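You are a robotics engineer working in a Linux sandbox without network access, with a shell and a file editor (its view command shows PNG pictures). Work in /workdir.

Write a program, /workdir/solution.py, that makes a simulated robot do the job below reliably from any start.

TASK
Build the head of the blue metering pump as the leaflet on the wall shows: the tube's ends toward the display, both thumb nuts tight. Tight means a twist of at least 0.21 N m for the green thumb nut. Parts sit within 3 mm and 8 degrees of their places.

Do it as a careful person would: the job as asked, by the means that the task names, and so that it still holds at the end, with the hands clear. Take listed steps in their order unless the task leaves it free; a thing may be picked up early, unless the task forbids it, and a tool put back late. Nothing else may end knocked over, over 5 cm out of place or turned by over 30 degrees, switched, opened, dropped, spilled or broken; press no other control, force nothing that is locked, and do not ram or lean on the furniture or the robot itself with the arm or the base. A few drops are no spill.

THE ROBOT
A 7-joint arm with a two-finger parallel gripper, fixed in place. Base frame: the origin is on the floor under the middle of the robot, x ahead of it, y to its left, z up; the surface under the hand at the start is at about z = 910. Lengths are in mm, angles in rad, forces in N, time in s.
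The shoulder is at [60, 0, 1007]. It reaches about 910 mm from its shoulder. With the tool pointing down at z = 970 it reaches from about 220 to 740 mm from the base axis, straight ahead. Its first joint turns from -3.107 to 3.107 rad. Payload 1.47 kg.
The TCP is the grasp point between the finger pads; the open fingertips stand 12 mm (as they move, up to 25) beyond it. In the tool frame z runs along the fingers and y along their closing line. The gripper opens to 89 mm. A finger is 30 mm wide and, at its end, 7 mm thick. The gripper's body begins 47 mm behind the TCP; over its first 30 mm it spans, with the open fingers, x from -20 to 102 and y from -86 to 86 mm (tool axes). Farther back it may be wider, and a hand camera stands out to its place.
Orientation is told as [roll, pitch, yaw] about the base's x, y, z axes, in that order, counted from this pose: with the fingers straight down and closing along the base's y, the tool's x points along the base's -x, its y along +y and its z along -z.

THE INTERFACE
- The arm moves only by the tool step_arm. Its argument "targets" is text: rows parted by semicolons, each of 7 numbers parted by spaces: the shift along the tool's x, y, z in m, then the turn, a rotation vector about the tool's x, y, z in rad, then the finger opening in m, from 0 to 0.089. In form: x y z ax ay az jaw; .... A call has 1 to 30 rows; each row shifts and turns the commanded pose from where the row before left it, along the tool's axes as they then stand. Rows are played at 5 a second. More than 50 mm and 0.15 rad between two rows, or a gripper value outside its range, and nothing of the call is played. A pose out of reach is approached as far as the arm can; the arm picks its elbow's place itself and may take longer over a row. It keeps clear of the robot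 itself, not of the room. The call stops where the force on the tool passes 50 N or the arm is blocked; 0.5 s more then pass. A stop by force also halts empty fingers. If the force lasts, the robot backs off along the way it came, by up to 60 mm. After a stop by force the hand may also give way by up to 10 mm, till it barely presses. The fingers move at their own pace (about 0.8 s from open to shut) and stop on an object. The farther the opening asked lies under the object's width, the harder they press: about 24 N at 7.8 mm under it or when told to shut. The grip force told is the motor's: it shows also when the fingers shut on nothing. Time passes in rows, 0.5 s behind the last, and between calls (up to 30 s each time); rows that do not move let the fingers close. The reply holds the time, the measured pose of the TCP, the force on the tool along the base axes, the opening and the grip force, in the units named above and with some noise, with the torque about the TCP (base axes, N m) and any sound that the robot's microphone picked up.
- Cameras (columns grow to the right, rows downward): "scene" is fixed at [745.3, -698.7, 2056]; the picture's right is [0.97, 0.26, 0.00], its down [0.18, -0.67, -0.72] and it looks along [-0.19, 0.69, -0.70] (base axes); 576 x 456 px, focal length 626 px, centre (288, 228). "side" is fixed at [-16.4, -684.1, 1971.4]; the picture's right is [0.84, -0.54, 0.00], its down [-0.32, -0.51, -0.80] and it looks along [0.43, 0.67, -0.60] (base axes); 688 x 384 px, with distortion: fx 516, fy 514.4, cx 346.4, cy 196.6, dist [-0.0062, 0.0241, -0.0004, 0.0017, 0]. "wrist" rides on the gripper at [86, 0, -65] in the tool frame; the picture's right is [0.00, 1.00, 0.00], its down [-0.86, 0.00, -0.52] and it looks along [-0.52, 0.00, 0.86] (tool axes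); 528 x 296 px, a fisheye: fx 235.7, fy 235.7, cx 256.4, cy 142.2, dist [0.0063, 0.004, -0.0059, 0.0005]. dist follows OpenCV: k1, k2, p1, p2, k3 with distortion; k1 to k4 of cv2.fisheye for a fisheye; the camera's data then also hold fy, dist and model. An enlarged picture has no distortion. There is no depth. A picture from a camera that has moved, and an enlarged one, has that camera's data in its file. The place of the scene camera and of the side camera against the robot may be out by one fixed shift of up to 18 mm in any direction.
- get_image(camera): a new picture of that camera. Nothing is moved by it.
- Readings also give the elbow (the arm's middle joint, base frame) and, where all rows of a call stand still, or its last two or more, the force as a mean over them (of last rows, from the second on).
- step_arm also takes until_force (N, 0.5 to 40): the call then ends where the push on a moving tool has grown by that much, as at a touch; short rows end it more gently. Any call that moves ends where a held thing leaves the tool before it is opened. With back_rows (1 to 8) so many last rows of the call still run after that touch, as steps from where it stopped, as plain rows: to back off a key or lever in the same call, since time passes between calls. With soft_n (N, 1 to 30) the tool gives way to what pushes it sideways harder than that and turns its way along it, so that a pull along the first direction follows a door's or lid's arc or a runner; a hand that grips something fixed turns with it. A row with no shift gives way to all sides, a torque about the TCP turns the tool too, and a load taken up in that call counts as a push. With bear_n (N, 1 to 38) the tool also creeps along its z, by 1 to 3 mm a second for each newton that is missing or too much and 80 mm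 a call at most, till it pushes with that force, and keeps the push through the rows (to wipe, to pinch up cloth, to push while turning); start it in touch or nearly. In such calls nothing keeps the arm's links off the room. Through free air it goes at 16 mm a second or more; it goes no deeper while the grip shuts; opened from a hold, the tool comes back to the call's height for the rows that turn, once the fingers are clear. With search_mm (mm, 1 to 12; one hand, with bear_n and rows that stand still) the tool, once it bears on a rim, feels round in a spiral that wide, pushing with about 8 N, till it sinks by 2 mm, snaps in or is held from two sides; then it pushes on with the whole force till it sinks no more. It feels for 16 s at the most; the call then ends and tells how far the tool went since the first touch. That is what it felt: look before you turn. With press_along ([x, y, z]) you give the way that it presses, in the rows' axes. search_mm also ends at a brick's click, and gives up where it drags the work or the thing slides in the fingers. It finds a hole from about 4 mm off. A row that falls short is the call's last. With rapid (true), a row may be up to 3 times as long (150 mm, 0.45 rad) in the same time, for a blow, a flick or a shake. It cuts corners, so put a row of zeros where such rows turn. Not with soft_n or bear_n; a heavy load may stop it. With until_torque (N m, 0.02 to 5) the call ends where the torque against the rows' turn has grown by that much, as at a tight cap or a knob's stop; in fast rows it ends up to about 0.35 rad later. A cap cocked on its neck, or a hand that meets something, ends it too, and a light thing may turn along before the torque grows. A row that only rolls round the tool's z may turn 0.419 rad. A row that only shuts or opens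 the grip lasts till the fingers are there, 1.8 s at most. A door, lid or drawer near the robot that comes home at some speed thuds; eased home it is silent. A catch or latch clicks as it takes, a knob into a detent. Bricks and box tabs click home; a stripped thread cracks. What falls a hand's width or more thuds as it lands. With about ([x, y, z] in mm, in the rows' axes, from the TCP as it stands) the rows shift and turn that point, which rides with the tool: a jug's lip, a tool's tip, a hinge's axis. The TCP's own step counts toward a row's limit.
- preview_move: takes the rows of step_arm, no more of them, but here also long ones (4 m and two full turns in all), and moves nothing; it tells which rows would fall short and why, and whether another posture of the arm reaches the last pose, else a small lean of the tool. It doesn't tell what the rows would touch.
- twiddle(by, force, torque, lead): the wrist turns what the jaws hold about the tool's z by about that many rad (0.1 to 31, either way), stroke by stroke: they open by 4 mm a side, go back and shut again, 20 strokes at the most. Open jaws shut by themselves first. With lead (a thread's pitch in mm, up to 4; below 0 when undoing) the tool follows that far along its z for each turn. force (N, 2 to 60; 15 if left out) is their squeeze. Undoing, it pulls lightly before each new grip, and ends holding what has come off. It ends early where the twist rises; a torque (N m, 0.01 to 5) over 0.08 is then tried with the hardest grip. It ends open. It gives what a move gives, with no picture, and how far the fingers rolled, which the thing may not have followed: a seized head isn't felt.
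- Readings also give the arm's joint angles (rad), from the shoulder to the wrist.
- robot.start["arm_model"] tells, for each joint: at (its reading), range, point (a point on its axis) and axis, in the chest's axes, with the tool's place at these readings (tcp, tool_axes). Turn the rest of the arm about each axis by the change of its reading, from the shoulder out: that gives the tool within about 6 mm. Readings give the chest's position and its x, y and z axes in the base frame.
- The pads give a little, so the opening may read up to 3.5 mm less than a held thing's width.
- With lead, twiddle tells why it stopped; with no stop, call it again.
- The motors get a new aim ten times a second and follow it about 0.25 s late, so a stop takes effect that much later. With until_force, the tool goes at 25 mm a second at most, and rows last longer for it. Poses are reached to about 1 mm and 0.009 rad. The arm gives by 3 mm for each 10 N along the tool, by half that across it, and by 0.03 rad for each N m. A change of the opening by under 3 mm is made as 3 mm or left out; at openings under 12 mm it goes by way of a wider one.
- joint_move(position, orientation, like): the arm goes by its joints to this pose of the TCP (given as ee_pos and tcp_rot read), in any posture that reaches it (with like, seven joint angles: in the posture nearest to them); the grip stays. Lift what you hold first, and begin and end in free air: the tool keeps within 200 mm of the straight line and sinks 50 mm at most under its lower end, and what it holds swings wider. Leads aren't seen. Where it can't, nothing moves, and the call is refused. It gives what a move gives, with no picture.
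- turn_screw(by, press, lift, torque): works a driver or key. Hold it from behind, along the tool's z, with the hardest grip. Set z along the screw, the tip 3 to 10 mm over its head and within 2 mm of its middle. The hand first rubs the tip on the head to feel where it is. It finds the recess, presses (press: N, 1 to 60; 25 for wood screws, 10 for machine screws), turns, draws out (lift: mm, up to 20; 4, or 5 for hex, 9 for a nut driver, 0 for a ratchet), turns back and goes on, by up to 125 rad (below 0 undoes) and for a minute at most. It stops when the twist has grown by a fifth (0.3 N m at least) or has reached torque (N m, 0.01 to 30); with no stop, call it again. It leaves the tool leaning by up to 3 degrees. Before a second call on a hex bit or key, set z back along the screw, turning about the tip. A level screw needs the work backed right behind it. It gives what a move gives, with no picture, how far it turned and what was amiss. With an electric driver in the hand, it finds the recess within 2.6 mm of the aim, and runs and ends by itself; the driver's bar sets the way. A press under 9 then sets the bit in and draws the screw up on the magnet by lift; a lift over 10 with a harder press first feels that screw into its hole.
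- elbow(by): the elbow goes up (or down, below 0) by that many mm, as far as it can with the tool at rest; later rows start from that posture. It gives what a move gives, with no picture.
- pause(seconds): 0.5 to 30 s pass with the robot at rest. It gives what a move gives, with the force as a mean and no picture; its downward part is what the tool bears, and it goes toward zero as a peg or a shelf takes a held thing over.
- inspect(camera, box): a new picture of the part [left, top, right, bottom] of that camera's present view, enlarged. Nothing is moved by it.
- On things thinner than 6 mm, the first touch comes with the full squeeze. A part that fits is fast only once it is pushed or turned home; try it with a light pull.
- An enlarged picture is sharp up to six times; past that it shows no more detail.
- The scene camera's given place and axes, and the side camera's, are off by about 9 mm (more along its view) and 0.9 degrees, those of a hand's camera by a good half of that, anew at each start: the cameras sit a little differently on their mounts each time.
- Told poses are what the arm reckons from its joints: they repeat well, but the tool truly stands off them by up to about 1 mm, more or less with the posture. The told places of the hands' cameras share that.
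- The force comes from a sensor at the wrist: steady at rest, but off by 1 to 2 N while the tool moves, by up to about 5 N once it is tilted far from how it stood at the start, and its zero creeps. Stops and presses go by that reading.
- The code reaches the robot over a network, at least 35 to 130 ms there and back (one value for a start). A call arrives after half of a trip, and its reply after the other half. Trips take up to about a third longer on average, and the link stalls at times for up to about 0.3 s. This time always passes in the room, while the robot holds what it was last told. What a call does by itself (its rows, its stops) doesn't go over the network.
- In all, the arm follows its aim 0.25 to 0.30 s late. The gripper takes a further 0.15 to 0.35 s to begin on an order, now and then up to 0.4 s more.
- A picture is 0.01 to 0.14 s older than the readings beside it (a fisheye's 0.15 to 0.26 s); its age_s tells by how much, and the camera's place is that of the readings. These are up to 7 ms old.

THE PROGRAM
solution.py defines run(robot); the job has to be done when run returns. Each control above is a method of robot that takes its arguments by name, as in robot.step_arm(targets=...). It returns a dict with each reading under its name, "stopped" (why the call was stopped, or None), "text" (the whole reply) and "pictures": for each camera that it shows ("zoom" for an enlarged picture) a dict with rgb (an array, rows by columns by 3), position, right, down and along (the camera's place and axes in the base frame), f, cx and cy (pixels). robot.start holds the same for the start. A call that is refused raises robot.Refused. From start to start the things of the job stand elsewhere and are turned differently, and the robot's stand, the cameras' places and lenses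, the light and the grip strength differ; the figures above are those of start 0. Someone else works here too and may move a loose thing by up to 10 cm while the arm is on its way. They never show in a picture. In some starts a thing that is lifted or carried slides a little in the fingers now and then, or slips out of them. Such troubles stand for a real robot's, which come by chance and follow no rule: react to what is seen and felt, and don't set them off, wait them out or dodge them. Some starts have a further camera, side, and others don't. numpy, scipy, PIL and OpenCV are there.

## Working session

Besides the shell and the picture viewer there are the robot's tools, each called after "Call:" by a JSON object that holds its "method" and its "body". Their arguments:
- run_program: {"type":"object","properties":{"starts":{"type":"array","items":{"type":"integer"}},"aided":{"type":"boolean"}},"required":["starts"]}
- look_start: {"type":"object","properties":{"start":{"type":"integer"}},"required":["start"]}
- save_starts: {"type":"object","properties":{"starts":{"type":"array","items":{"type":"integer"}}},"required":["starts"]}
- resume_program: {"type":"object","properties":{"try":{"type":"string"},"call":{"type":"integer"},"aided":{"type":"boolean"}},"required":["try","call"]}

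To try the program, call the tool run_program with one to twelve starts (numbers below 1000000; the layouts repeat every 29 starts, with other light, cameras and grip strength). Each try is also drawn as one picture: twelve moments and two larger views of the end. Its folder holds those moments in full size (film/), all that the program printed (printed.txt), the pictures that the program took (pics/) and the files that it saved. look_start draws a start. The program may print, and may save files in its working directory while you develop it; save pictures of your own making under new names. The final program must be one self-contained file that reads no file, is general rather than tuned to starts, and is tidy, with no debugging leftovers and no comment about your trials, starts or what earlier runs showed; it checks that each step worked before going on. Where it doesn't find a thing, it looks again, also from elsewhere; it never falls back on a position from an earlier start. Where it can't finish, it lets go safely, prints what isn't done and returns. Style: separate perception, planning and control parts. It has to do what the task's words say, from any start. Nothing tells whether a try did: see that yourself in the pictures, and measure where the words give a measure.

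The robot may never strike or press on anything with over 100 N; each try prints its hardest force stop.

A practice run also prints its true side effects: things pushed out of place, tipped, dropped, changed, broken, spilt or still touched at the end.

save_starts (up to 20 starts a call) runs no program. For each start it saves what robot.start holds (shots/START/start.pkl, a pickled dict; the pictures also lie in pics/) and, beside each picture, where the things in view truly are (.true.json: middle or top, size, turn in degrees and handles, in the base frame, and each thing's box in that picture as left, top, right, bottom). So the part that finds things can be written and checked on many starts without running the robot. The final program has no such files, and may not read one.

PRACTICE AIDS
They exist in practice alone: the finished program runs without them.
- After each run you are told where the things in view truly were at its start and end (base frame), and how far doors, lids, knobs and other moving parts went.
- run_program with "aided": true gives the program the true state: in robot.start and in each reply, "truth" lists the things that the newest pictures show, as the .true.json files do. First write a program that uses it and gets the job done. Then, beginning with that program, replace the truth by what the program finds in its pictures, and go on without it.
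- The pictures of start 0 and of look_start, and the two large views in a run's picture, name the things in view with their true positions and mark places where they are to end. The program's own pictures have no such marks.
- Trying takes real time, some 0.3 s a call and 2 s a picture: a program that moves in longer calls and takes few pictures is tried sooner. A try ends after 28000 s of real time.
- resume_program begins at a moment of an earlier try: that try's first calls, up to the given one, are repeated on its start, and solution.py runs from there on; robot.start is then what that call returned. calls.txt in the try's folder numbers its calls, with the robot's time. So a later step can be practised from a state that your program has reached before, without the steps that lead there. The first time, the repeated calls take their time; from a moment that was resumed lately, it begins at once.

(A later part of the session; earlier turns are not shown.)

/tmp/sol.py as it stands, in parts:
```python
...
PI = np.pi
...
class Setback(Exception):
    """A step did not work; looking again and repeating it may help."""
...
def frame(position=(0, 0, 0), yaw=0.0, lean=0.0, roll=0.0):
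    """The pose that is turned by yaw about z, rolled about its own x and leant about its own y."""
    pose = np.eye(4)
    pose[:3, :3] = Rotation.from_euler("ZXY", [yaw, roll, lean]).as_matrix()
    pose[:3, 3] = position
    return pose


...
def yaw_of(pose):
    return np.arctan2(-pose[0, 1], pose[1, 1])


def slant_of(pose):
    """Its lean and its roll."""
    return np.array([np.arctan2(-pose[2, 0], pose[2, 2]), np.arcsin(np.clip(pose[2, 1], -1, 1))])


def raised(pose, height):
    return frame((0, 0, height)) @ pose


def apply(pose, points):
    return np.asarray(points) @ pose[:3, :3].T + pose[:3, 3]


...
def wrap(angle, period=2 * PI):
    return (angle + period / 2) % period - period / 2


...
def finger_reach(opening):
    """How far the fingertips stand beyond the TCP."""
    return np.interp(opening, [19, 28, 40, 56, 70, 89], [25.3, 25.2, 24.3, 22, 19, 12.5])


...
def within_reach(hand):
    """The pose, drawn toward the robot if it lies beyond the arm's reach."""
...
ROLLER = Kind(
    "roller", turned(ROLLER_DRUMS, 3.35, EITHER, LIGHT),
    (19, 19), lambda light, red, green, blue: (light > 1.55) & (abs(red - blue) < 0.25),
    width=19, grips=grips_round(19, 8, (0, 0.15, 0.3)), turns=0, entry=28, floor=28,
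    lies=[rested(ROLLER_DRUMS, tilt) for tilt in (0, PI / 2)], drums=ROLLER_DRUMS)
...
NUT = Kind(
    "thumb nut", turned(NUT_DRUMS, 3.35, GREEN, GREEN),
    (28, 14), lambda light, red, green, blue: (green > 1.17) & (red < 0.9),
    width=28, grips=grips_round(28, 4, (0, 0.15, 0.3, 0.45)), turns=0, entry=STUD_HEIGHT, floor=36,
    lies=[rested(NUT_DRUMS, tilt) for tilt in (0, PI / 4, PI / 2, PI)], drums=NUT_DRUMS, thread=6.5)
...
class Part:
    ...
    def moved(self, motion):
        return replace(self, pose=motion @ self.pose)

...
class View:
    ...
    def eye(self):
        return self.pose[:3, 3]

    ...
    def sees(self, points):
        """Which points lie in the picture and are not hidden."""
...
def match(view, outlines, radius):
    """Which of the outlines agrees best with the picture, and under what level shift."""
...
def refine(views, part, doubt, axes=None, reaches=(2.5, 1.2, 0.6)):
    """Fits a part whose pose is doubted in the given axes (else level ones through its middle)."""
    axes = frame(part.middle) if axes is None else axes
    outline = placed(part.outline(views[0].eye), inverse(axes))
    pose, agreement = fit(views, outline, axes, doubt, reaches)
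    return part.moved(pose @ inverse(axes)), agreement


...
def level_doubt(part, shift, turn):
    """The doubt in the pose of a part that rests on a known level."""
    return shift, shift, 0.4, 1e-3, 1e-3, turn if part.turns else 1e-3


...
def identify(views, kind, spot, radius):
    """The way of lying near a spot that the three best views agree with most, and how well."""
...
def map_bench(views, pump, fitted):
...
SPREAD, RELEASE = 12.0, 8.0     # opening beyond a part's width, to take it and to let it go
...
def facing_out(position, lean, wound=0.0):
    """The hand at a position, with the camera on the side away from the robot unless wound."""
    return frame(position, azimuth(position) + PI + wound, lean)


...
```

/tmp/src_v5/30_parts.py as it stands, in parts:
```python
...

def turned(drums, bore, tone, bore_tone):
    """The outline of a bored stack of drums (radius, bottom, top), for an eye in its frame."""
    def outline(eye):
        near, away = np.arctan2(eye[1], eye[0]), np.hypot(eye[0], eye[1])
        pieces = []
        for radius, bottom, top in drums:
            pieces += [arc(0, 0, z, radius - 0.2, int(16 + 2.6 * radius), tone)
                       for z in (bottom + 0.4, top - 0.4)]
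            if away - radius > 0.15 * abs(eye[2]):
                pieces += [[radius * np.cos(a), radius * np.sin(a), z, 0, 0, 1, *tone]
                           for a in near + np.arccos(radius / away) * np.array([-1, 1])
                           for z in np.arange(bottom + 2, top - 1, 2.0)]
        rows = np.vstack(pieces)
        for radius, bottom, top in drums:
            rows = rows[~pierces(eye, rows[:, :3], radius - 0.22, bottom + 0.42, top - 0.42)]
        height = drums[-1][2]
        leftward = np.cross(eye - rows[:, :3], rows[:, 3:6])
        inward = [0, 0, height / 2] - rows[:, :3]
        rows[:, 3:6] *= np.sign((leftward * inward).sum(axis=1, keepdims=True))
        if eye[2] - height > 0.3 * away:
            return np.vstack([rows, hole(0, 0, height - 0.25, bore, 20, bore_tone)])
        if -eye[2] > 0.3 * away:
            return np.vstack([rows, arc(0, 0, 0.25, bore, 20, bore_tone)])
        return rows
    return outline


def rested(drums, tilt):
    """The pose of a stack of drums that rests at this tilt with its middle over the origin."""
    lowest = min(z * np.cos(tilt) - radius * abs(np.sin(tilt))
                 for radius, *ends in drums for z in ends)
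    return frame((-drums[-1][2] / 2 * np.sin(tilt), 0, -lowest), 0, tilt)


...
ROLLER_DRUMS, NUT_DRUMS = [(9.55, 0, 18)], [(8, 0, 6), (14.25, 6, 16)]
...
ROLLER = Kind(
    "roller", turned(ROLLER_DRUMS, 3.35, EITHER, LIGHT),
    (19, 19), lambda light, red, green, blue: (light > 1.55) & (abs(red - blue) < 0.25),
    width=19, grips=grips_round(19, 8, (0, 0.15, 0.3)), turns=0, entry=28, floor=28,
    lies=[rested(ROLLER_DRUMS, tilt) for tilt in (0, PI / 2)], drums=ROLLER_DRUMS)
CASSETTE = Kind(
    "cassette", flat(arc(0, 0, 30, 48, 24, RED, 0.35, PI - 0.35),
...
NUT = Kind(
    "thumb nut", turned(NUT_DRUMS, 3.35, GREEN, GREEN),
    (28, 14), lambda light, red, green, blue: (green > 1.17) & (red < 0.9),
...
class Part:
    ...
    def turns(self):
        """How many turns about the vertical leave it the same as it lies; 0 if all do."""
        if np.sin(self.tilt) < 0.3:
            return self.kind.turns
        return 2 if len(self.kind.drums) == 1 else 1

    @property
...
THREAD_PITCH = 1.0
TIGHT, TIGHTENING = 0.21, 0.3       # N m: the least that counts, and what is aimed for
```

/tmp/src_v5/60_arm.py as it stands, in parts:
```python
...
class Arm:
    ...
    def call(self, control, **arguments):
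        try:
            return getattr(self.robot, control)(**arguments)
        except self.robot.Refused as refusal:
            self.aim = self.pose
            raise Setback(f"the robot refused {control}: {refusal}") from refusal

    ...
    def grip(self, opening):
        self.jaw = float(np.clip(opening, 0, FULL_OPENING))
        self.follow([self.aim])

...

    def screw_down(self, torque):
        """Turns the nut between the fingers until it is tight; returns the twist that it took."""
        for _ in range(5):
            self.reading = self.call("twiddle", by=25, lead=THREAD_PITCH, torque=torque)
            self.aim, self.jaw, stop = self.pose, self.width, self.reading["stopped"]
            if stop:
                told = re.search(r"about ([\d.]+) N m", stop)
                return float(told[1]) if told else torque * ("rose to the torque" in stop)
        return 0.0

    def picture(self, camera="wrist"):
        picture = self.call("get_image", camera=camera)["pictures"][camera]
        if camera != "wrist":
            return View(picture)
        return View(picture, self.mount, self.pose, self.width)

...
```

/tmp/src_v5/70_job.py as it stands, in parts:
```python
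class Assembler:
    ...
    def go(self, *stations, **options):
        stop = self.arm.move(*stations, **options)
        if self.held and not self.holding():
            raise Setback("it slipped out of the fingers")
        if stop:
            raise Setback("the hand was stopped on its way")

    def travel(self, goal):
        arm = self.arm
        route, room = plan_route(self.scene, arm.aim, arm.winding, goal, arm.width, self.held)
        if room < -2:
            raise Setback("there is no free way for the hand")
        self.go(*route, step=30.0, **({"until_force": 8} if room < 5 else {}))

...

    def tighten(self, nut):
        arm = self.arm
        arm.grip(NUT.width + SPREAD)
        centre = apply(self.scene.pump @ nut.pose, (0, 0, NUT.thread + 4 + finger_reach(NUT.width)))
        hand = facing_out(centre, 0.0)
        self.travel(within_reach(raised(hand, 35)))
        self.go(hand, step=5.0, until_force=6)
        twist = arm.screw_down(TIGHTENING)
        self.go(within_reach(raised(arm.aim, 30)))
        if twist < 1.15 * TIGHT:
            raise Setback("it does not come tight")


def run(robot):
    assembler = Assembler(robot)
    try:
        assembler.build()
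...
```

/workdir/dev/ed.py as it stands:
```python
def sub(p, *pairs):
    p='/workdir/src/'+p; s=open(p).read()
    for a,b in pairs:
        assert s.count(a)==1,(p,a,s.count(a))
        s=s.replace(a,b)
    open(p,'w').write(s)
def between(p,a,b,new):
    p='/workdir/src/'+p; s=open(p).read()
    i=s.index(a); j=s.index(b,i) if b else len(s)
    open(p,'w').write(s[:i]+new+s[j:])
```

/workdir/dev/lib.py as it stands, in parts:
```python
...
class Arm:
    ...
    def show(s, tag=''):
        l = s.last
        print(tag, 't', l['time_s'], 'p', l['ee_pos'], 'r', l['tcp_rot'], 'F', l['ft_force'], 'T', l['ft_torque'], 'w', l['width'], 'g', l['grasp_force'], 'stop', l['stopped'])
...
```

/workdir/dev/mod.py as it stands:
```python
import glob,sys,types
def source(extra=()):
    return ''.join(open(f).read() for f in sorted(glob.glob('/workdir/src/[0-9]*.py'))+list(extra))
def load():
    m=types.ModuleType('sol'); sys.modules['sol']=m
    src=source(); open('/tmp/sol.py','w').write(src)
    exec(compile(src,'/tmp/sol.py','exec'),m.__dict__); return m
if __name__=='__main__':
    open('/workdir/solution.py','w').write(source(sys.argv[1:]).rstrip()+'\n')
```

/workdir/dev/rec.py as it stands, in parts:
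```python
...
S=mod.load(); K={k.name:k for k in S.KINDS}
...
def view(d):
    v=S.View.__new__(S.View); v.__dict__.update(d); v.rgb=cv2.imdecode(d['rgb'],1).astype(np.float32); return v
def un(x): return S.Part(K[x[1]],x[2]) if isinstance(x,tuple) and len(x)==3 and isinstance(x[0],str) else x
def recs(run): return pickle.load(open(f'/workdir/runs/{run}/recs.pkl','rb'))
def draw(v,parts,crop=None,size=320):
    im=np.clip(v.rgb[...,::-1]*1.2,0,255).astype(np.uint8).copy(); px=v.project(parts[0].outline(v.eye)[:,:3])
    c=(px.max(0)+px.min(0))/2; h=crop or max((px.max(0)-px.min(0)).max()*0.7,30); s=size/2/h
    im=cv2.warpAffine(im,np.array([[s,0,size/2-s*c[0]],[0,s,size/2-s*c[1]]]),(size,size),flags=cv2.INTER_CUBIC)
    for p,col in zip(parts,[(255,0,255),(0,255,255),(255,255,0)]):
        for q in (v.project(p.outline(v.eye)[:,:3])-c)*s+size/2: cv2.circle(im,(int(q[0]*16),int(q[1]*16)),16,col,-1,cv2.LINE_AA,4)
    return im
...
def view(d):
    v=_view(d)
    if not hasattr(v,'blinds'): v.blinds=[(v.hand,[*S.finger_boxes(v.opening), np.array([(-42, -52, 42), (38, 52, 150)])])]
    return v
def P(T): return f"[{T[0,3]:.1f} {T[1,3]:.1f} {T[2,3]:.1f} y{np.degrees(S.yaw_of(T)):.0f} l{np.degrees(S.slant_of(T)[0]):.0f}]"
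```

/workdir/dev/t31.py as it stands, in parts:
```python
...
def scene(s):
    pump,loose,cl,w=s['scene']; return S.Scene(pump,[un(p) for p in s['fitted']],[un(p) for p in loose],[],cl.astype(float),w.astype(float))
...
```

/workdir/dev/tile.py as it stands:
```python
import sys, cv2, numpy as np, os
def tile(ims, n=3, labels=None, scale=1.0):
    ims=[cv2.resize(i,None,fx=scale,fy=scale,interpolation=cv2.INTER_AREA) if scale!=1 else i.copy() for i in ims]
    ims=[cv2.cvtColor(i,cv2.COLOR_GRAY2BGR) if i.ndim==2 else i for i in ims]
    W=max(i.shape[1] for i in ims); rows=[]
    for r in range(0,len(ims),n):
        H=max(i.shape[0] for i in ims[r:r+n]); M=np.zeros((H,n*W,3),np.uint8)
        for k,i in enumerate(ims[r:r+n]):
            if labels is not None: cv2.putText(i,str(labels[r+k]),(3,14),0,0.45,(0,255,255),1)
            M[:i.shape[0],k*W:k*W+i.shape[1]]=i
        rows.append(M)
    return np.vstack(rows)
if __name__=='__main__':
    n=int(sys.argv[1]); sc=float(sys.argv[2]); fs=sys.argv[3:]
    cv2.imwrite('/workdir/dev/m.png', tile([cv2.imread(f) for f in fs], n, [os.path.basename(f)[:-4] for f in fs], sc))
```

View /tmp/a.png

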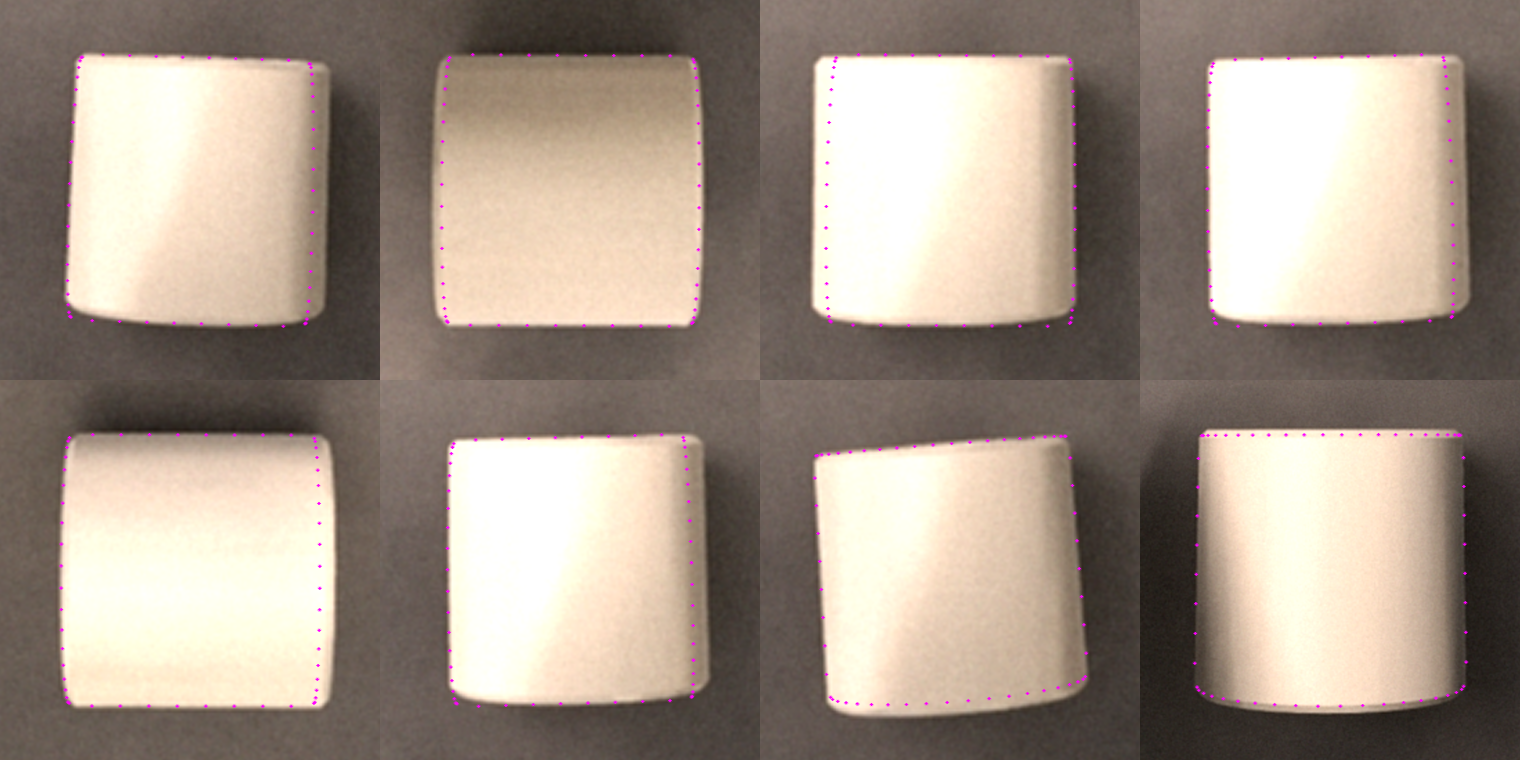

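```bash
cd /workdir/dev; cat > t34.py <<'E'
import glob,re,numpy as np,ast
from scipy.spatial.transform import Rotation as R
for d in sorted(glob.glob('../runs/04[25]_*')):
    prev=None; out=[]
    for l in open(d+'/joints.txt'):
        m=re.match(r'(\d+) (\w+) (\[.*?\]) (\[.*?\]) (\[.*?\]) (\[.*?\]) (\S+) ?(.*)',l)
        p=np.array(eval(m[3])); z=R.from_euler('xyz',eval(m[4])).as_matrix()[:,2]
        if m[2]=='twid':
            if prev[0]!='twid': p0=prev[1]; out.append('||')
            out.append(f"d{np.linalg.norm((p-p0)[:2]):.1f} z{p[2]-1042:.1f} t{np.linalg.norm(z[:2])*1000:.0f}"+(' FORCE' if 'limit' in m[8] else ''))
        prev=(m[2],p)
    print(d[8:],' '.join(out))
E
python3 t34.py
```

```text
042_start15 
042_start16 || d0.9 z8.8 t14 d1.2 z9.2 t13 d0.9 z9.7 t11 || d0.3 z6.0 t12 d1.0 z5.4 t17 d1.8 z4.6 t24
042_start17 || d0.9 z4.7 t11 d1.3 z2.7 t6 d0.8 z2.4 t12 || d0.3 z5.5 t2 d0.1 z4.4 t17 d0.5 z3.7 t19
042_start18 
042_start39 || d0.5 z3.8 t8 d0.8 z1.9 t15 d1.9 z3.6 t16 || d0.9 z3.4 t9 d0.9 z0.6 t16 d1.3 z-0.8 t9
042_start40 || d1.4 z5.1 t0 d0.0 z4.2 t16 d0.2 z3.3 t13 || d0.4 z5.5 t11 d0.9 z3.9 t14 d0.9 z3.2 t11
042_start41 || d0.4 z4.3 t14 d1.3 z1.2 t5 d0.4 z0.1 t14 || d0.8 z5.2 t17 d1.0 z3.8 t11 d0.6 z3.7 t14
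042_start42 || d1.7 z6.1 t3 d0.8 z3.5 t19 d1.0 z2.8 t11 || d1.4 z4.5 t7 d1.2 z2.6 t20 d1.2 z2.9 t9
042_start43 || d0.8 z3.6 t17 d1.0 z1.3 t18 d1.1 z1.0 t19 || d0.9 z6.0 t14 d1.0 z4.8 t23 d0.8 z4.7 t32
042_start58 || d0.4 z3.7 t4 d0.3 z1.9 t15 d0.4 z2.3 t17 || d0.8 z4.6 t5 d1.0 z1.4 t9 d1.0 z1.1 t4
042_start59 || d1.4 z5.3 t13 d1.1 z3.7 t14 d0.9 z3.3 t17 || d1.1 z5.4 t19 d1.0 z3.0 t17 d0.8 z2.5 t12
042_start60 || d0.5 z5.1 t9 d0.7 z2.9 t11 d0.8 z2.0 t3 || d0.4 z4.6 t7 d0.5 z2.7 t11 d0.1 z2.5 t7
045_start44 || d1.2 z3.9 t20 d1.1 z1.2 t25 d0.2 z-0.1 t24 FORCE || d0.7 z8.0 t3 || d1.4 z4.3 t18 d1.1 z0.8 t5 d1.1 z0.0 t8
045_start45 || d0.4 z5.4 t5 d0.6 z2.3 t11 d0.4 z2.2 t6 || d0.4 z4.6 t10 d0.3 z2.6 t5 d0.5 z2.5 t11
045_start46 || d1.6 z4.9 t10 d1.3 z1.8 t24 d0.8 z-1.5 t32 || d0.8 z1.2 t8 d1.0 z-1.9 t18 d0.2 z-2.0 t22
045_start47 || d0.5 z4.9 t10 d0.8 z2.6 t6 d0.8 z2.4 t5 || d1.1 z6.4 t6 d1.1 z3.3 t11 d0.9 z2.5 t12
045_start61 || d0.3 z4.1 t9 d0.8 z1.9 t6 d0.1 z1.6 t2 || d0.2 z5.0 t11 d0.6 z3.0 t9 d0.9 z2.6 t7
045_start62 || d0.8 z6.1 t13 d0.7 z3.5 t16 d0.7 z3.0 t14 || d0.3 z5.8 t6 d0.8 z4.1 t14 d0.6 z3.9 t16
045_start63 || d0.8 z4.7 t10 d1.1 z3.7 t12 d0.9 z3.2 t11 || d0.4 z4.6 t20 d0.6 z2.6 t21 d0.7 z1.0 t9
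045_start64 || d0.3 z4.4 t15 d1.0 z3.4 t10 d1.3 z2.9 t12 || d0.8 z4.7 t2 d0.4 z2.8 t12 d0.1 z2.1 t6
045_start65 || d1.1 z4.4 t10 d0.5 z2.3 t14 d0.7 z0.8 t2 || d0.4 z4.8 t19 d0.7 z3.0 t7 d1.3 z1.8 t7
045_start66 || d1.0 z6.6 t16 d1.5 z6.1 t12 d1.2 z5.2 t18 || d0.4 z6.1 t12 d0.9 z5.9 t17 d0.6 z5.1 t16
045_start67 || d0.9 z5.3 t16 d1.4 z2.6 t10 d1.8 z1.1 t11 || d1.3 z6.0 t16 d1.1 z3.7 t7 d1.4 z3.5 t7
045_start68 || d0.8 z5.7 t11 d0.6 z2.7 t9 d0.2 z2.3 t4 || d0.4 z5.0 t15 d1.0 z2.4 t4 d0.3 z1.8 t15
```

```bash
cd /workdir; grep -B12 -A16 "not seen at its seat" runs/045_start66/log.txt | cut -c1-220; echo; sed -n '/slipped/,/install cassette/p' runs/045_start47/log.txt | cut -c1-200 | grep -v "fit:\|calibrate" | head -60;  grep -B8 "slipped" runs/045_start47/log.txt runs/045_start66/log.txt | cut -c1-220
```

```text
  #475 refine: cover off=[ 0.36 -0.59 -0.37] agree=0.87
#475 t=835.9 install thumb nut at [515.2 171.1 1071.4 y-90 l-0]
  #476 plan_transfer: hand=[388.9 118.7 939.4 y150 l9] roll=-0.00 wind=-0.87 head=421 room=12.0 seat=[512.0 119.7 1043.6 y150 l9]
  #478 identify: thumb nut off=[ 0.09 -0.85] at [392.21 115.96 917.48] tilt=0 agree=0.93
  #481 refine: thumb nut off=[ 0.07 -0.19  0.02] agree=0.83
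#482 t=850.8 insert thumb nut at [388.8 118.1 939.1 y150 l9]
  #484 fit: plate change=[ 0.32 -0.48  0.12] -0.33 n=66 agree=1.00
  #485 find_in_hand: thumb nut change=[ 0.57 -0.05 -0.07] [ 0.   -0.07  0.  ] agree=0.88
  #489 t=862.2 step until_force=5 STOP=stopped in row 9: the force on the tool changed by as much as was aske  [512.1, 118.9, 1058.8] w=27.1 F=[0.2, -0.7, 0.3]
  #490 t=880.5 step bear_n=6 search_mm=3 STOP=None  [513.0, 118.7, 1048.0] w=27.1 F=[-0.3, -0.9, 9.8]
  #491 t=881.9 step soft_n=1.5 STOP=None  [513.1, 118.7, 1048.0] w=27.1 F=[-0.2, -1.3, 10.0]
  #495 refine: thumb nut off=[ 0.35  0.05 -0.05] agree=0.19
thumb nut: it is not seen at its seat
#495 t=885.8 let_go  at [511.8 118.3 1073.7 y150 l9]
#496 t=887.9 survey  at [512.6 118.3 1206.3 y150 l9]
  #531 calibrate: mount=[ 1.28 -2.34  0.17 -0.17  0.35 -0.  ]
  #531 map_bench: pump [515.8 170.0 978.2 y1 l-0] thu[610.2 -6.8 918.2 y-0 l-0]
#531 t=922.2 install thumb nut at [492.4 160.9 1122.7 y-51 l0]
  ALREADY SEATED thumb nut 6.0
#531 t=922.2 tighten thumb nut at [492.4 160.9 1122.7 y-51 l0]
  #535 t=1007.3 twid  STOP=None  [516.5, 116.3, 1048.6] w=42.1 F=[0.5, -1.2, 1.0] fingers rolled: 18.326
  #536 t=1069.5 twid  STOP=None  [516.5, 115.8, 1048.1] w=42.1 F=[0.6, -1.3, 0.7] fingers rolled: 15.708
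  #537 t=1103.7 twid  STOP=the twist at the wrist rose to the torque asked for  [517.0, 116.2, 1047.2] w=42.3 F=[0.5, -1.0, 0.7] fingers rolled: 4.067
  #539 refine: thumb nut off=[ 0.06  0.47 -0.11] agree=0.84
#539 t=1104.8 install thumb nut at [516.3 116.3 1077.3 y-142 l-0]
  #541 t=1107.4 elbo  STOP=None  [516.4, 115.9, 1077.1] w=39.1 F=[0.4, -0.7, 0.5]
  #541 plan_transfer: hand=[610.2 -6.8 939.4 y-165 l0] roll=-0.00 wind=0.27 head=254 room=15.0 seat=[515.1 223.0 1043.4 y-164 l0]
  #543 identify: thumb nut off=[ 0.81 -0.45] at [611.05  -7.24 918.12] tilt=0 agree=0.95
  #546 refine: thumb nut off=[ 0.17  0.21 -0.14] agree=0.93

roller: it slipped out of the fingers
#64 t=102.4 let_go  at [380.0 470.2 1053.0 y-75 l17]
#65 t=104.4 survey  at [379.8 470.0 1209.7 y-75 l17]
  #100 map_bench: pump [420.5 519.5 978.3 y45 l-0] cov[351.1 705.1 931.6 y-55 l0]; cov[467.6 136.1 913.3 y-45 l0]; cas[175.7 629.4 925.4 y179 l0]; thu[460.2 300.5 918.3 y-0 l0]; thu[520.3 445.6 918.4 
#100 t=138.8 install roller at [399.4 490.4 1125.3 y-16 l0]
  #101 plan_transfer: hand=[312.3 395.6 944.4 y-105 l9] roll=0.00 wind=0.31 head=362 room=15.0 seat=[436.0 531.3 1022.4 y-90 l9]
  #103 identify: roller off=[ 0.44 -0.02] at [313.68 399.24 919.44] tilt=0 agree=0.87
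  #106 refine: roller off=[ 0.1   0.04 -0.06] agree=0.76
#107 t=167.3 insert roller at [312.9 395.0 944.9 y-105 l9]
  #110 find_in_hand: roller change=[-0.5  -0.31 -0.09] [-0.01 -0.13  0.  ] agree=0.69
  #117 refine: roller off=[ 0.47 -0.25  0.06] agree=0.87
#117 t=182.1 install roller at [436.7 529.7 1084.8 y-90 l9]
  #119 t=185.0 elbo  STOP=None  [436.7, 529.7, 1084.8] w=31.2 F=[0.5, 0.2, 0.0]
  #119 plan_transfer: hand=[255.6 517.4 944.4 y-135 l9] roll=0.00 wind=-0.42 head=292 room=15.0 seat=[407.1 531.9 1022.3 y-60 l9]
  #121 identify: roller off=[-0.03 -0.49] at [258.26 519.62 919.35] tilt=0 agree=0.87
  #124 refine: roller off=[ 0.15  0.25 -0.1 ] agree=0.88
#125 t=195.4 insert roller at [255.9 517.1 945.0 y-135 l9]
  #128 find_in_hand: roller change=[ 0.15 -0.2   0.04] [ 0.   -0.13  0.01] agree=0.81
  #135 refine: roller off=[ 0.57  0.95 -0.  ] agree=0.91
#135 t=210.3 install roller at [406.9 532.8 1085.1 y-60 l8]
  #137 t=213.1 elbo  STOP=None  [406.6, 532.9, 1085.2] w=30.8 F=[0.5, 0.1, 0.0]
  #137 plan_transfer: hand=[621.4 278.1 943.6 y60 l-0] roll=-0.00 wind=-2.55 head=147 room=15.0 seat=[405.3 504.2 1021.8 y105 l-0]
  #140 identify: roller off=[-0.86  0.1 ] at [620.59 278.22 919.38] tilt=0 agree=1.00
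  #143 refine: roller off=[-0.09 -0.    0.07] agree=0.82
#144 t=229.3 insert roller at [621.0 278.5 943.7 y60 l-0]
  #145 t=232.8 step  STOP=stopped in row 12: the held thing left the tool  [455.4, 355.9, 984.2] w=7.9 F=[0.2, 0.2, 0.6]
roller: it slipped out of the fingers
#145 t=232.8 let_go  at [455.4 355.9 984.2 y85 l0]
#146 t=235.2 survey  at [451.9 352.5 1209.8 y85 l0]
  #181 map_bench: pump [420.5 519.7 978.3 y45 l-0] cov[350.7 704.7 931.6 y-55 l0]; cas[175.8 629.8 925.4 y179 l-0]; thu[460.5 300.7 918.3 y-0 l0]; thu[519.7 446.0 918.4 y-0 l0]; rol[300.9 358.2 919.9 
#181 t=272.9 install roller at [400.5 490.9 1125.3 y-16 l-0]
  #182 plan_transfer: hand=[502.5 395.2 944.4 y-90 l9] roll=0.00 wind=0.84 head=236 room=15.0 seat=[396.6 495.8 1022.4 y-135 l9]
  #184 identify: roller off=[ 0.35 -0.4 ] at [502.81 406.62 919.44] tilt=0 agree=0.94
  #187 refine: roller off=[-0.23  0.1  -0.11] agree=0.86
#188 t=299.9 insert roller at [503.0 394.4 944.7 y-90 l8]
  #191 find_in_hand: roller change=[-0.29  0.21 -0.14] [ 0.01 -0.16 -0.01] agree=0.85
  #198 refine: roller off=[ 0.48 -0.38  0.05] agree=0.94
#198 t=315.1 install roller at [395.7 495.5 1084.4 y-135 l9]
  #199 plan_righting: hand=[312.1 358.3 941.2 y-180 l-32] wind=-0.95 room=15.0 land=[309.7 343.0 940.6 y-60 l43] wind=1.15 room=15.0
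  #201 identify: roller off=[ 1.03 -8.84] at [302.4  358.35 919.87] tilt=90 agree=0.83
  #201 plan_righting: hand=[303.1 371.6 940.6 y87 l43] wind=-2.61 room=15.0 land=[318.8 358.3 941.2 y180 l-32] wind=-0.95 room=15.0
  #203 identify: roller off=[-0.95 -9.2 ] at [301.31 358.14 919.88] tilt=90 agree=0.68
  #206 refine: roller off=[-0.3   0.01  0.01] agree=0.82
#207 t=336.1 set_down  at [300.8 370.8 940.4 y91 l43]
roller: it had toppled, so it was turned first
#210 t=345.8 let_go  at [319.3 357.8 940.8 y180 l-32]
#211 t=348.4 survey  at [319.4 358.3 1210.5 y180 l-32]
  #246 map_bench: pump [420.5 519.6 978.2 y45 l-0] cov[350.6 704.7 931.3 y-55 l-0]; cas[175.7 629.6 925.3 y179 l-0]; thu[460.1 300.8 918.2 y0 l0]; thu[520.4 446.1 918.2 y0 l0]; rol[305.5 358.0 919.2 y
#246 t=384.0 install roller at [399.9 490.5 1124.4 y-16 l-0]
  #247 plan_transfer: hand=[305.5 358.0 943.5 y-60 l-0] roll=-0.00 wind=1.12 head=350 room=15.0 seat=[436.0 504.1 1021.5 y-45 l-0]
  #249 identify: roller off=[0.01 0.52] at [305.46 358.48 919.31] tilt=0 agree=0.95
  #252 refine: roller off=[-0.32  0.29 -0.16] agree=0.74
#253 t=412.4 insert roller at [305.5 358.5 944.4 y-60 l0]
  #256 find_in_hand: roller change=[-0.25 -0.29 -0.12] [ 0.01 -0.07  0.  ] agree=0.72
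  #263 refine: roller off=[ 0.47 -0.04  0.04] agree=0.91
#263 t=427.5 install cassette at [434.1 499.6 1084.4 y-45 l0]
runs/045_start47/log.txt-  #49 find_in_hand: rotor change=[-0.44 -0.29 -0.04] [-0.01  0.21  0.02] agree=0.77
runs/045_start47/log.txt-  #56 refine: rotor off=[-0.34  0.09 -0.22] agree=0.78
runs/045_start47/log.txt-#56 t=86.1 install roller at [417.0 516.7 1074.4 y-45 l-0]
runs/045_start47/log.txt-  #57 plan_transfer: hand=[339.6 455.6 944.4 y-120 l17] roll=-0.00 wind=0.03 head=360 room=12.8 seat=[438.2 528.4 1022.7 y-75 l17]
runs/045_start47/log.txt-  #59 identify: roller off=[ 0.03 -0.54] at [343.35 461.51 919.22] tilt=0 agree=0.89
runs/045_start47/log.txt-  #62 refine: roller off=[-0.08  0.29  0.  ] agree=0.76
runs/045_start47/log.txt-#63 t=98.7 insert roller at [340.0 455.3 944.9 y-120 l17]
runs/045_start47/log.txt-  #64 t=102.4 step  STOP=stopped in row 12: the held thing left the tool  [380.0, 470.2, 1053.0] w=9.6 F=[0.5, 0.3, 0.1]
runs/045_start47/log.txt:roller: it slipped out of the fingers
--
runs/045_start47/log.txt-  #135 refine: roller off=[ 0.57  0.95 -0.  ] agree=0.91
runs/045_start47/log.txt-#135 t=210.3 install roller at [406.9 532.8 1085.1 y-60 l8]
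runs/045_start47/log.txt-  #137 t=213.1 elbo  STOP=None  [406.6, 532.9, 1085.2] w=30.8 F=[0.5, 0.1, 0.0]
runs/045_start47/log.txt-  #137 plan_transfer: hand=[621.4 278.1 943.6 y60 l-0] roll=-0.00 wind=-2.55 head=147 room=15.0 seat=[405.3 504.2 1021.8 y105 l-0]
runs/045_start47/log.txt-  #140 identify: roller off=[-0.86  0.1 ] at [620.59 278.22 919.38] tilt=0 agree=1.00
runs/045_start47/log.txt-  #143 refine: roller off=[-0.09 -0.    0.07] agree=0.82
runs/045_start47/log.txt-#144 t=229.3 insert roller at [621.0 278.5 943.7 y60 l-0]
runs/045_start47/log.txt-  #145 t=232.8 step  STOP=stopped in row 12: the held thing left the tool  [455.4, 355.9, 984.2] w=7.9 F=[0.2, 0.2, 0.6]
runs/045_start47/log.txt:roller: it slipped out of the fingers
--
runs/045_start66/log.txt-  #86 find_in_hand: rotor change=[-0.07 -0.48  0.1 ] [ 0.03  0.38 -0.14] agree=0.73
runs/045_start66/log.txt-  #93 refine: rotor off=[-0.16 -0.2  -0.2 ] agree=0.76
runs/045_start66/log.txt-#93 t=136.1 install roller at [515.0 169.9 1073.5 y-90 l-0]
runs/045_start66/log.txt-  #94 plan_transfer: hand=[459.5 49.5 943.7 y-90 l9] roll=0.00 wind=1.45 head=375 room=15.0 seat=[536.8 166.8 1021.7 y-90 l9]
runs/045_start66/log.txt-  #96 identify: roller off=[-0.19 -0.35] at [459.34  52.96 918.71] tilt=0 agree=0.97
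runs/045_start66/log.txt-  #99 refine: roller off=[ 0.    0.12 -0.04] agree=0.66
runs/045_start66/log.txt-#100 t=147.4 insert roller at [458.8 48.8 944.1 y-90 l9]
runs/045_start66/log.txt-  #101 t=149.7 step  STOP=stopped in row 5: the held thing left the tool  [451.9, 70.6, 1034.8] w=9.7 F=[-0.1, -0.7, -0.2]
runs/045_start66/log.txt:roller: it slipped out of the fingers
```

```bash
cd /workdir/dev; cat > t35.py <<'E'
from rec import *
import itertools
def turned(drums,bore,tone,bore_tone,rho):
    arc,hole,pierces=S.arc,S.hole,S.pierces
    def outline(eye):
        near, away = np.arctan2(eye[1], eye[0]), np.hypot(eye[0], eye[1])
        pieces = []
        for radius, bottom, top in drums:
            for z, up in ((bottom + rho, -1), (top - rho, 1)):
                rim = arc(0, 0, z, radius - rho, int(16 + 2.6 * radius), tone)
                out = rim[:, :2] / (radius - rho)
                sight = eye - rim[:, :3]
                a = np.arctan2(np.abs((sight[:, :2] * out).sum(axis=1)), np.abs(sight[:, 2]))
                rim[:, :2] += rho * out * np.cos(a)[:, None]; rim[:, 2] += up * rho * np.sin(a)
                pieces.append(rim)
            if away - radius > 0.15 * abs(eye[2]):
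                pieces += [[radius * np.cos(a), radius * np.sin(a), z, 0, 0, 1, *tone]
                           for a in near + np.arccos(radius / away) * np.array([-1, 1])
                           for z in np.arange(bottom + 2, top - 1, 2.0)]
        rows = np.vstack(pieces)
        e=0.32*rho
        for radius, bottom, top in drums:
            rows = rows[~pierces(eye, rows[:, :3], radius - e, bottom + e, top - e)]
        height = drums[-1][2]
        leftward = np.cross(eye - rows[:, :3], rows[:, 3:6])
        inward = [0, 0, height / 2] - rows[:, :3]
        rows[:, 3:6] *= np.sign((leftward * inward).sum(axis=1, keepdims=True))
        if eye[2] - height > 0.3 * away:
            return np.vstack([rows, hole(0, 0, height - 0.25, bore, 20, bore_tone)])
        if -eye[2] > 0.3 * away:
            return np.vstack([rows, arc(0, 0, 0.25, bore, 20, bore_tone)])
        return rows
    return outline
cases=[]
for run in ['045_start66','045_start47','045_start44','045_start61','045_start62','045_start64','042_start39','042_start41']:
    for r in recs(run):
        if r[1] in('identify','refine','find_in_hand') and r[4][1]>0.5:
            f=un(r[4][0]); v=view(r[2])
            if not f.kind.drums: continue
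            if r[1]=='find_in_hand': f=f.moved(v.hand)
            if f.toppled and f.kind is S.ROLLER and run=='045_start66' and abs(S.wrap(S.yaw_of(f.pose)+1.22,np.pi))>0.5:
                f=f.moved(S.frame(f.middle,np.pi/2)@S.frame(-f.middle))
            cases.append((f.kind.name[:3]+('L' if f.toppled else 'U')+r[1][:3],v,f))
def ev(tag):
    res={}
    for n,v,f in cases:
        g,a=S.refine([v],f,S.level_doubt(f,1.5,0.05)); res.setdefault(n,[]).append(a)
    print(tag,' '.join(f"{n}:{np.mean(a):.2f}/{np.min(a):.2f}" for n,a in sorted(res.items())),flush=True)
ev('old')
for rho,r,rn in [(0.5,9.55,14.25),(0.8,9.55,14.25),(1.2,9.55,14.25),(0.8,9.5,14.1),(0.8,9.65,14.4)]:
    S.ROLLER.outline=turned([(r,0,18)],3.35,S.EITHER,S.LIGHT,rho); S.NUT.outline=turned([(8,0,6),(rn,6,16)],3.35,S.GREEN,S.GREEN,rho)
    ev((rho,r,rn))
E
time python3 t35.py
```

```text
old rolLide:0.66/0.60 rolLref:0.79/0.73 rolUfin:0.73/0.57 rolUide:0.95/0.82 rolUref:0.87/0.66 thuUfin:0.76/0.64 thuUide:0.91/0.77 thuUref:0.83/0.70
(0.5, 9.55, 14.25) rolLide:0.99/0.82 rolLref:0.90/0.88 rolUfin:0.66/0.48 rolUide:0.96/0.79 rolUref:0.86/0.67 thuUfin:0.65/0.50 thuUide:0.90/0.82 thuUref:0.75/0.53
(0.8, 9.55, 14.25) rolLide:0.98/0.83 rolLref:0.92/0.89 rolUfin:0.72/0.56 rolUide:0.95/0.78 rolUref:0.84/0.70 thuUfin:0.68/0.55 thuUide:0.93/0.89 thuUref:0.80/0.61
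(1.2, 9.55, 14.25) rolLide:0.95/0.84 rolLref:0.97/0.96 rolUfin:0.69/0.49 rolUide:0.91/0.70 rolUref:0.83/0.58 thuUfin:0.75/0.61 thuUide:0.89/0.81 thuUref:0.83/0.69
(0.8, 9.5, 14.1) rolLide:0.98/0.83 rolLref:0.93/0.89 rolUfin:0.71/0.58 rolUide:0.95/0.78 rolUref:0.85/0.70 thuUfin:0.74/0.66 thuUide:0.87/0.67 thuUref:0.82/0.61
(0.8, 9.65, 14.4) rolLide:0.98/0.85 rolLref:0.89/0.86 rolUfin:0.71/0.48 rolUide:0.95/0.80 rolUref:0.84/0.65 thuUfin:0.64/0.53 thuUide:0.84/0.74 thuUref:0.69/0.52
real	0m18.267s
user	0m17.583s
sys	0m0.546s
```

```bash
cd /workdir/dev; python3 - <<'E'
s=open('t35.py').read()
s=s[:s.index("for rho,r,rn in")]
s+='''
import inspect
src=open('/workdir/src/30_parts.py').read(); src=src[src.index('def turned'):src.index('def rested')]
def simple(ri,zi):
    d=dict(S.__dict__); exec(src.replace('radius - 0.22',f'radius - {ri+0.02}').replace('radius - 0.2,',f'radius - {ri},').replace('0.42',f'{zi+0.02}').replace('+ 0.4,',f'+ {zi},').replace('- 0.4)',f'- {zi})'),d); return d['turned']
for ri,zi in [(0.2,0.2),(0.3,0.1),(0.3,0.2),(0.4,0.1)]:
    t=simple(ri,zi); S.ROLLER.outline=t(S.ROLLER_DRUMS,3.35,S.EITHER,S.LIGHT); S.NUT.outline=t(S.NUT_DRUMS,3.35,S.GREEN,S.GREEN); ev(('simple',ri,zi))
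for rho,r,rn in [(1.0,9.55,14.15),(1.0,9.6,14.25),(1.5,9.6,14.25),(1.2,9.6,14.15)]:
    S.ROLLER.outline=turned([(r,0,18)],3.35,S.EITHER,S.LIGHT,rho); S.NUT.outline=turned([(8,0,6),(rn,6,16)],3.35,S.GREEN,S.GREEN,rho)
    ev((rho,r,rn))
'''
open('t36.py','w').write(s)
E
python3 t36.py
```

```text
old rolLide:0.66/0.60 rolLref:0.79/0.73 rolUfin:0.73/0.57 rolUide:0.95/0.82 rolUref:0.87/0.66 thuUfin:0.76/0.64 thuUide:0.91/0.77 thuUref:0.83/0.70
('simple', 0.2, 0.2) rolLide:0.83/0.68 rolLref:0.79/0.74 rolUfin:0.76/0.61 rolUide:0.96/0.82 rolUref:0.89/0.74 thuUfin:0.68/0.56 thuUide:0.93/0.82 thuUref:0.81/0.66
('simple', 0.3, 0.1) rolLide:0.98/0.86 rolLref:0.91/0.91 rolUfin:0.79/0.66 rolUide:0.96/0.87 rolUref:0.91/0.76 thuUfin:0.71/0.59 thuUide:0.90/0.73 thuUref:0.82/0.67
('simple', 0.3, 0.2) rolLide:0.79/0.66 rolLref:0.79/0.74 rolUfin:0.77/0.63 rolUide:0.96/0.85 rolUref:0.89/0.74 thuUfin:0.73/0.64 thuUide:0.87/0.70 thuUref:0.82/0.64
('simple', 0.4, 0.1) rolLide:0.98/0.87 rolLref:0.95/0.91 rolUfin:0.70/0.45 rolUide:0.92/0.72 rolUref:0.84/0.53 thuUfin:0.80/0.58 thuUide:0.92/0.82 thuUref:0.80/0.54
(1.0, 9.55, 14.15) rolLide:0.97/0.84 rolLref:0.95/0.92 rolUfin:0.71/0.52 rolUide:0.95/0.77 rolUref:0.84/0.63 thuUfin:0.74/0.63 thuUide:0.87/0.74 thuUref:0.83/0.64
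(1.0, 9.6, 14.25) rolLide:0.97/0.84 rolLref:0.95/0.91 rolUfin:0.71/0.47 rolUide:0.95/0.78 rolUref:0.83/0.66 thuUfin:0.74/0.58 thuUide:0.92/0.85 thuUref:0.83/0.72
(1.5, 9.6, 14.25) rolLide:0.90/0.68 rolLref:0.95/0.92 rolUfin:0.63/0.50 rolUide:0.83/0.67 rolUref:0.78/0.56 thuUfin:0.71/0.63 thuUide:0.82/0.74 thuUref:0.79/0.64
(1.2, 9.6, 14.15) rolLide:0.95/0.84 rolLref:0.97/0.96 rolUfin:0.69/0.48 rolUide:0.94/0.76 rolUref:0.83/0.58 thuUfin:0.70/0.60 thuUide:0.81/0.72 thuUref:0.80/0.66
```

```bash
cd /workdir/dev; cat > /tmp/p.py <<'E'
from ed import *
sub('30_parts.py',
('''def turned(drums, bore, tone, bore_tone):
    """The outline of a bored stack of drums (radius, bottom, top), for an eye in its frame."""
    def outline(eye):
''','''def turned(drums, bevel, bore, tone, bore_tone):
    """The outline of a bored stack of drums (radius, bottom, top), for an eye in its frame.

    The bevel tells how far inside the sides and the ends their rims show.
    """
    rims = np.array(drums) + (-bevel[0], bevel[1], -bevel[1])

    def outline(eye):
'''),
('''        for radius, bottom, top in drums:
            pieces += [arc(0, 0, z, radius - 0.2, int(16 + 2.6 * radius), tone)
                       for z in (bottom + 0.4, top - 0.4)]
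''','''        for (radius, bottom, top), (rim, *ends) in zip(drums, rims):
            pieces += [arc(0, 0, z, rim, int(16 + 2.6 * radius), tone) for z in ends]
'''),
('''        for radius, bottom, top in drums:
            rows = rows[~pierces(eye, rows[:, :3], radius - 0.22, bottom + 0.42, top - 0.42)]
''','''        for core in rims + (-0.02, 0.02, -0.02):
            rows = rows[~pierces(eye, rows[:, :3], *core)]
'''),
('turned(ROLLER_DRUMS, 3.35,','turned(ROLLER_DRUMS, (0.3, 0.1), 3.35,'),
('turned(NUT_DRUMS, 3.35,','turned(NUT_DRUMS, (0.2, 0.4), 3.35,'),
('''    lies=[rested(ROLLER_DRUMS, tilt) for tilt in (0, PI / 2)], drums=ROLLER_DRUMS)
''','''    lies=[frame(), *[frame(yaw=yaw) @ rested(ROLLER_DRUMS, PI / 2) for yaw in (0, PI / 2)]],
    drums=ROLLER_DRUMS)
'''),
('''        """How many turns about the vertical leave it the same as it lies; 0 if all do."""
        if np.sin(self.tilt) < 0.3:
            return self.kind.turns
        return 2 if len(self.kind.drums) == 1 else 1
''','''        """How many turns about the vertical leave it looking alike as it lies; 0 if all do."""
        if np.sin(self.tilt) < 0.3:
            return self.kind.turns
        return 4 if len(self.kind.drums) == 1 else 1
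'''))
between('60_arm.py','    def screw_down','    def picture','''    def screw_down(self, torque):
        """Turns the nut between the fingers a few times round; returns the twist that it met."""
        opening = self.jaw
        self.reading = self.call("twiddle", by=25, lead=THREAD_PITCH, torque=torque)
        self.aim, stop = self.pose, self.reading["stopped"] or ""
        self.grip(opening)
        told = re.search(r"about ([\\d.]+) N m", stop)
        return float(told[1]) if told else torque * ("rose to the torque" in stop)

''')
between('70_job.py','    def tighten','def run','''    def tighten(self, nut):
        """Screws a nut down in several goes; the hand drifts, so each starts from the stud's axis."""
        arm = self.arm
        arm.grip(NUT.width + SPREAD)
        centre = apply(self.scene.pump @ nut.pose, (0, 0, 8.5 + finger_reach(NUT.width)))
        hand = facing_out(centre, 0.0)
        self.travel(within_reach(raised(hand, 35)))
        for _ in range(6):
            self.go(hand, step=5.0, until_force=6)
            if arm.screw_down(TIGHTENING) > 1.15 * TIGHT:
                self.go(within_reach(raised(arm.aim, 30)))
                return
        raise Setback("it does not come tight")


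''')
E
PYTHONPATH=. python3 /tmp/p.py; awk 'length>100{print FILENAME": "FNR": "length}' ../src/*.py; cat > t37.py <<'E'
from rec import *
for run in ['045_start66','045_start47']:
  for r in recs(run):
    if r[1]=='identify' and un(r[4][0]).toppled:
        v=view(r[2]); t=time.time(); f,a=S.identify([v],K[r[3][0]],r[3][1],r[3][2]); print(run,r[0],'old',P(un(r[4][0]).pose),round(r[4][1],2),'new',P(f.pose),round(a,2),f'{time.time()-t:.1f}s')
    if r[1]=='survey':
        vs=[view(d) for d in r[2]]; sc=S.map_bench(vs,r[3],[un(p) for p in r[4]])
        print(run,r[0],'; '.join(p.kind.name[:3]+P(S.frame(p.middle,S.yaw_of(p.pose),*S.slant_of(p.pose))) for p in sc.loose if p.toppled or p.kind is S.COVER))
E
python3 t37.py; grep -h "twid" ../runs/0[34]*/log.txt | grep -o "STOP=[^[]*" | sort | uniq -c
```

```text
../src/70_job.py: 255: 102
045_start66 37 cov[614.3 354.0 930.8 y72 l-0]
045_start66 76 cov[614.0 353.4 930.8 y72 l-0]
045_start66 137 cov[614.2 353.4 930.7 y72 l-0]; rol[465.7 35.4 919.0 y111 l90]
045_start66 192 old [457.9 29.7 919.0 y20 l90] 0.59 new [463.7 41.8 919.1 y-70 l90] 0.97 0.5s
045_start66 194 old [464.0 41.2 919.0 y-70 l90] 0.68 new [470.1 24.5 919.1 y110 l90] 1.0 0.5s
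045_start66 196 old [475.9 36.3 918.9 y-161 l90] 0.61 new [463.7 42.1 919.0 y-70 l90] 1.0 0.4s
045_start66 198 old [470.2 24.1 919.0 y110 l90] 0.68 new [463.9 41.4 919.1 y-70 l90] 1.0 0.5s
045_start66 235 cov[614.8 353.9 930.6 y72 l-0]; rol[466.4 34.8 918.9 y19 l90]
045_start66 238 old [474.7 35.8 918.9 y-160 l90] 0.59 new [463.5 41.8 919.0 y-70 l90] 1.0 0.4s
045_start66 241 old [471.2 24.3 919.0 y110 l90] 0.66 new [464.6 41.5 919.1 y-69 l90] 0.98 0.5s
045_start66 244 old [457.8 29.4 918.9 y21 l90] 0.59 new [469.6 24.7 919.0 y110 l90] 1.0 0.5s
045_start66 247 old [464.7 41.1 919.0 y-70 l90] 0.64 new [470.5 24.5 919.1 y109 l90] 0.96 0.5s
045_start66 284 cov[613.9 353.3 930.5 y72 l-0]; rol[467.4 32.6 918.8 y19 l90]
045_start66 287 old [474.8 35.8 918.8 y-159 l90] 0.61 new [463.5 41.8 918.9 y-70 l90] 1.0 0.5s
045_start66 289 old [469.9 24.2 918.8 y110 l90] 0.68 new [463.7 41.5 918.9 y-70 l90] 0.96 0.5s
045_start66 291 old [458.0 29.6 918.8 y20 l90] 0.59 new [469.8 24.9 919.0 y110 l90] 1.0 0.5s
045_start66 293 old [463.8 41.2 918.9 y-70 l90] 0.66 new [469.9 24.6 919.0 y110 l90] 0.96 0.5s
045_start66 330 cov[614.2 353.3 930.6 y72 l-0]; rol[466.2 33.8 918.8 y112 l90]
045_start66 333 old [475.0 35.9 918.8 y-160 l90] 0.57 new [463.8 41.9 918.9 y-70 l90] 0.98 0.4s
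045_start66 336 old [470.3 24.3 918.8 y110 l90] 0.68 new [463.9 41.5 919.0 y-70 l90] 0.98 0.5s
045_start66 339 old [457.9 29.6 918.7 y20 l90] 0.61 new [469.7 25.0 918.9 y110 l90] 1.0 0.5s
045_start66 341 old [464.2 41.4 918.8 y-70 l90] 0.68 new [470.2 24.8 918.9 y110 l90] 1.0 0.5s
045_start66 377 cov[613.9 353.1 930.9 y72 l-0]; rol[467.0 34.7 919.2 y18 l90]
045_start66 380 old [463.8 41.7 919.2 y-70 l90] 0.66 new [463.9 41.4 919.3 y-70 l90] 0.97 0.5s
045_start66 423 cov[613.1 353.8 930.6 y72 l-0]
045_start66 531 
045_start47 38 cov[350.4 704.7 931.3 y-55 l0]
045_start47 100 cov[351.1 705.1 931.6 y-55 l0]; cov[467.6 136.1 913.3 y-45 l0]; rol[302.0 358.2 919.9 y1 l90]
045_start47 181 cov[350.7 704.7 931.6 y-55 l0]; rol[300.6 358.2 919.9 y1 l90]
045_start47 201 old [301.9 349.4 919.9 y87 l90] 0.83 new [302.0 349.3 919.8 y89 l90] 0.88 0.5s
045_start47 203 old [301.4 349.1 919.9 y91 l90] 0.68 new [301.4 349.5 920.0 y91 l90] 1.0 0.4s
045_start47 246 cov[350.6 704.7 931.3 y-55 l-0]
    148 STOP=None  
      1 STOP=the force on the tool passed its limit at 50 N (the readings are from   
     74 STOP=the twist at the wrist rose to the torque asked for  
```

```bash
cd /workdir/dev; cat > t38.py <<'E'
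from rec import *
for r in recs('045_start47'):
    if r[1]=='survey' and r[0]==100:
        vs=[view(d) for d in r[2]]; sc=S.map_bench(vs,r[3],[un(p) for p in r[4]])
        p=[p for p in sc.loose if p.kind is S.COVER][1]
        print([round(S.refine([v],p,S.level_doubt(p,1.5,0.03))[1],2) for v in vs],[round(v.sees(p.solid).mean(),2) for v in vs])
        cv2.imwrite('/tmp/a.png',np.hstack([draw(v,[p],size=380,crop=70) for v in vs if v.sees(p.solid).mean()>0.3][:4]))
E
python3 t38.py; grep -h map_bench ../runs/04[25]*/log.txt | awk '{n=gsub(/cov\[/,"");m=gsub(/cas\[/,"");k=gsub(/rot\[/,"");j=gsub(/thu\[/,""); i=gsub(/rol\[/,""); print n,m,k,j,i}' | sort | uniq -c
```

```text
[np.float64(0.48), np.float64(0.59), np.float64(0.62), np.float64(0.6), 0.0, 0.0, 0.0, 0.0, np.float64(0.21)] [np.float64(0.32), np.float64(1.0), np.float64(1.0), np.float64(0.71), np.float64(0.0), np.float64(0.0), np.float64(0.0), np.float64(0.0), np.float64(0.34)]
      2 0 0 0 1 0
      2 0 0 0 2 0
      8 1 0 0 2 0
     10 1 1 0 2 0
      8 1 1 0 2 1
      2 1 1 0 2 2
      1 1 1 0 2 3
      2 1 1 0 2 4
     27 1 1 1 2 4
      1 2 1 0 2 4
```

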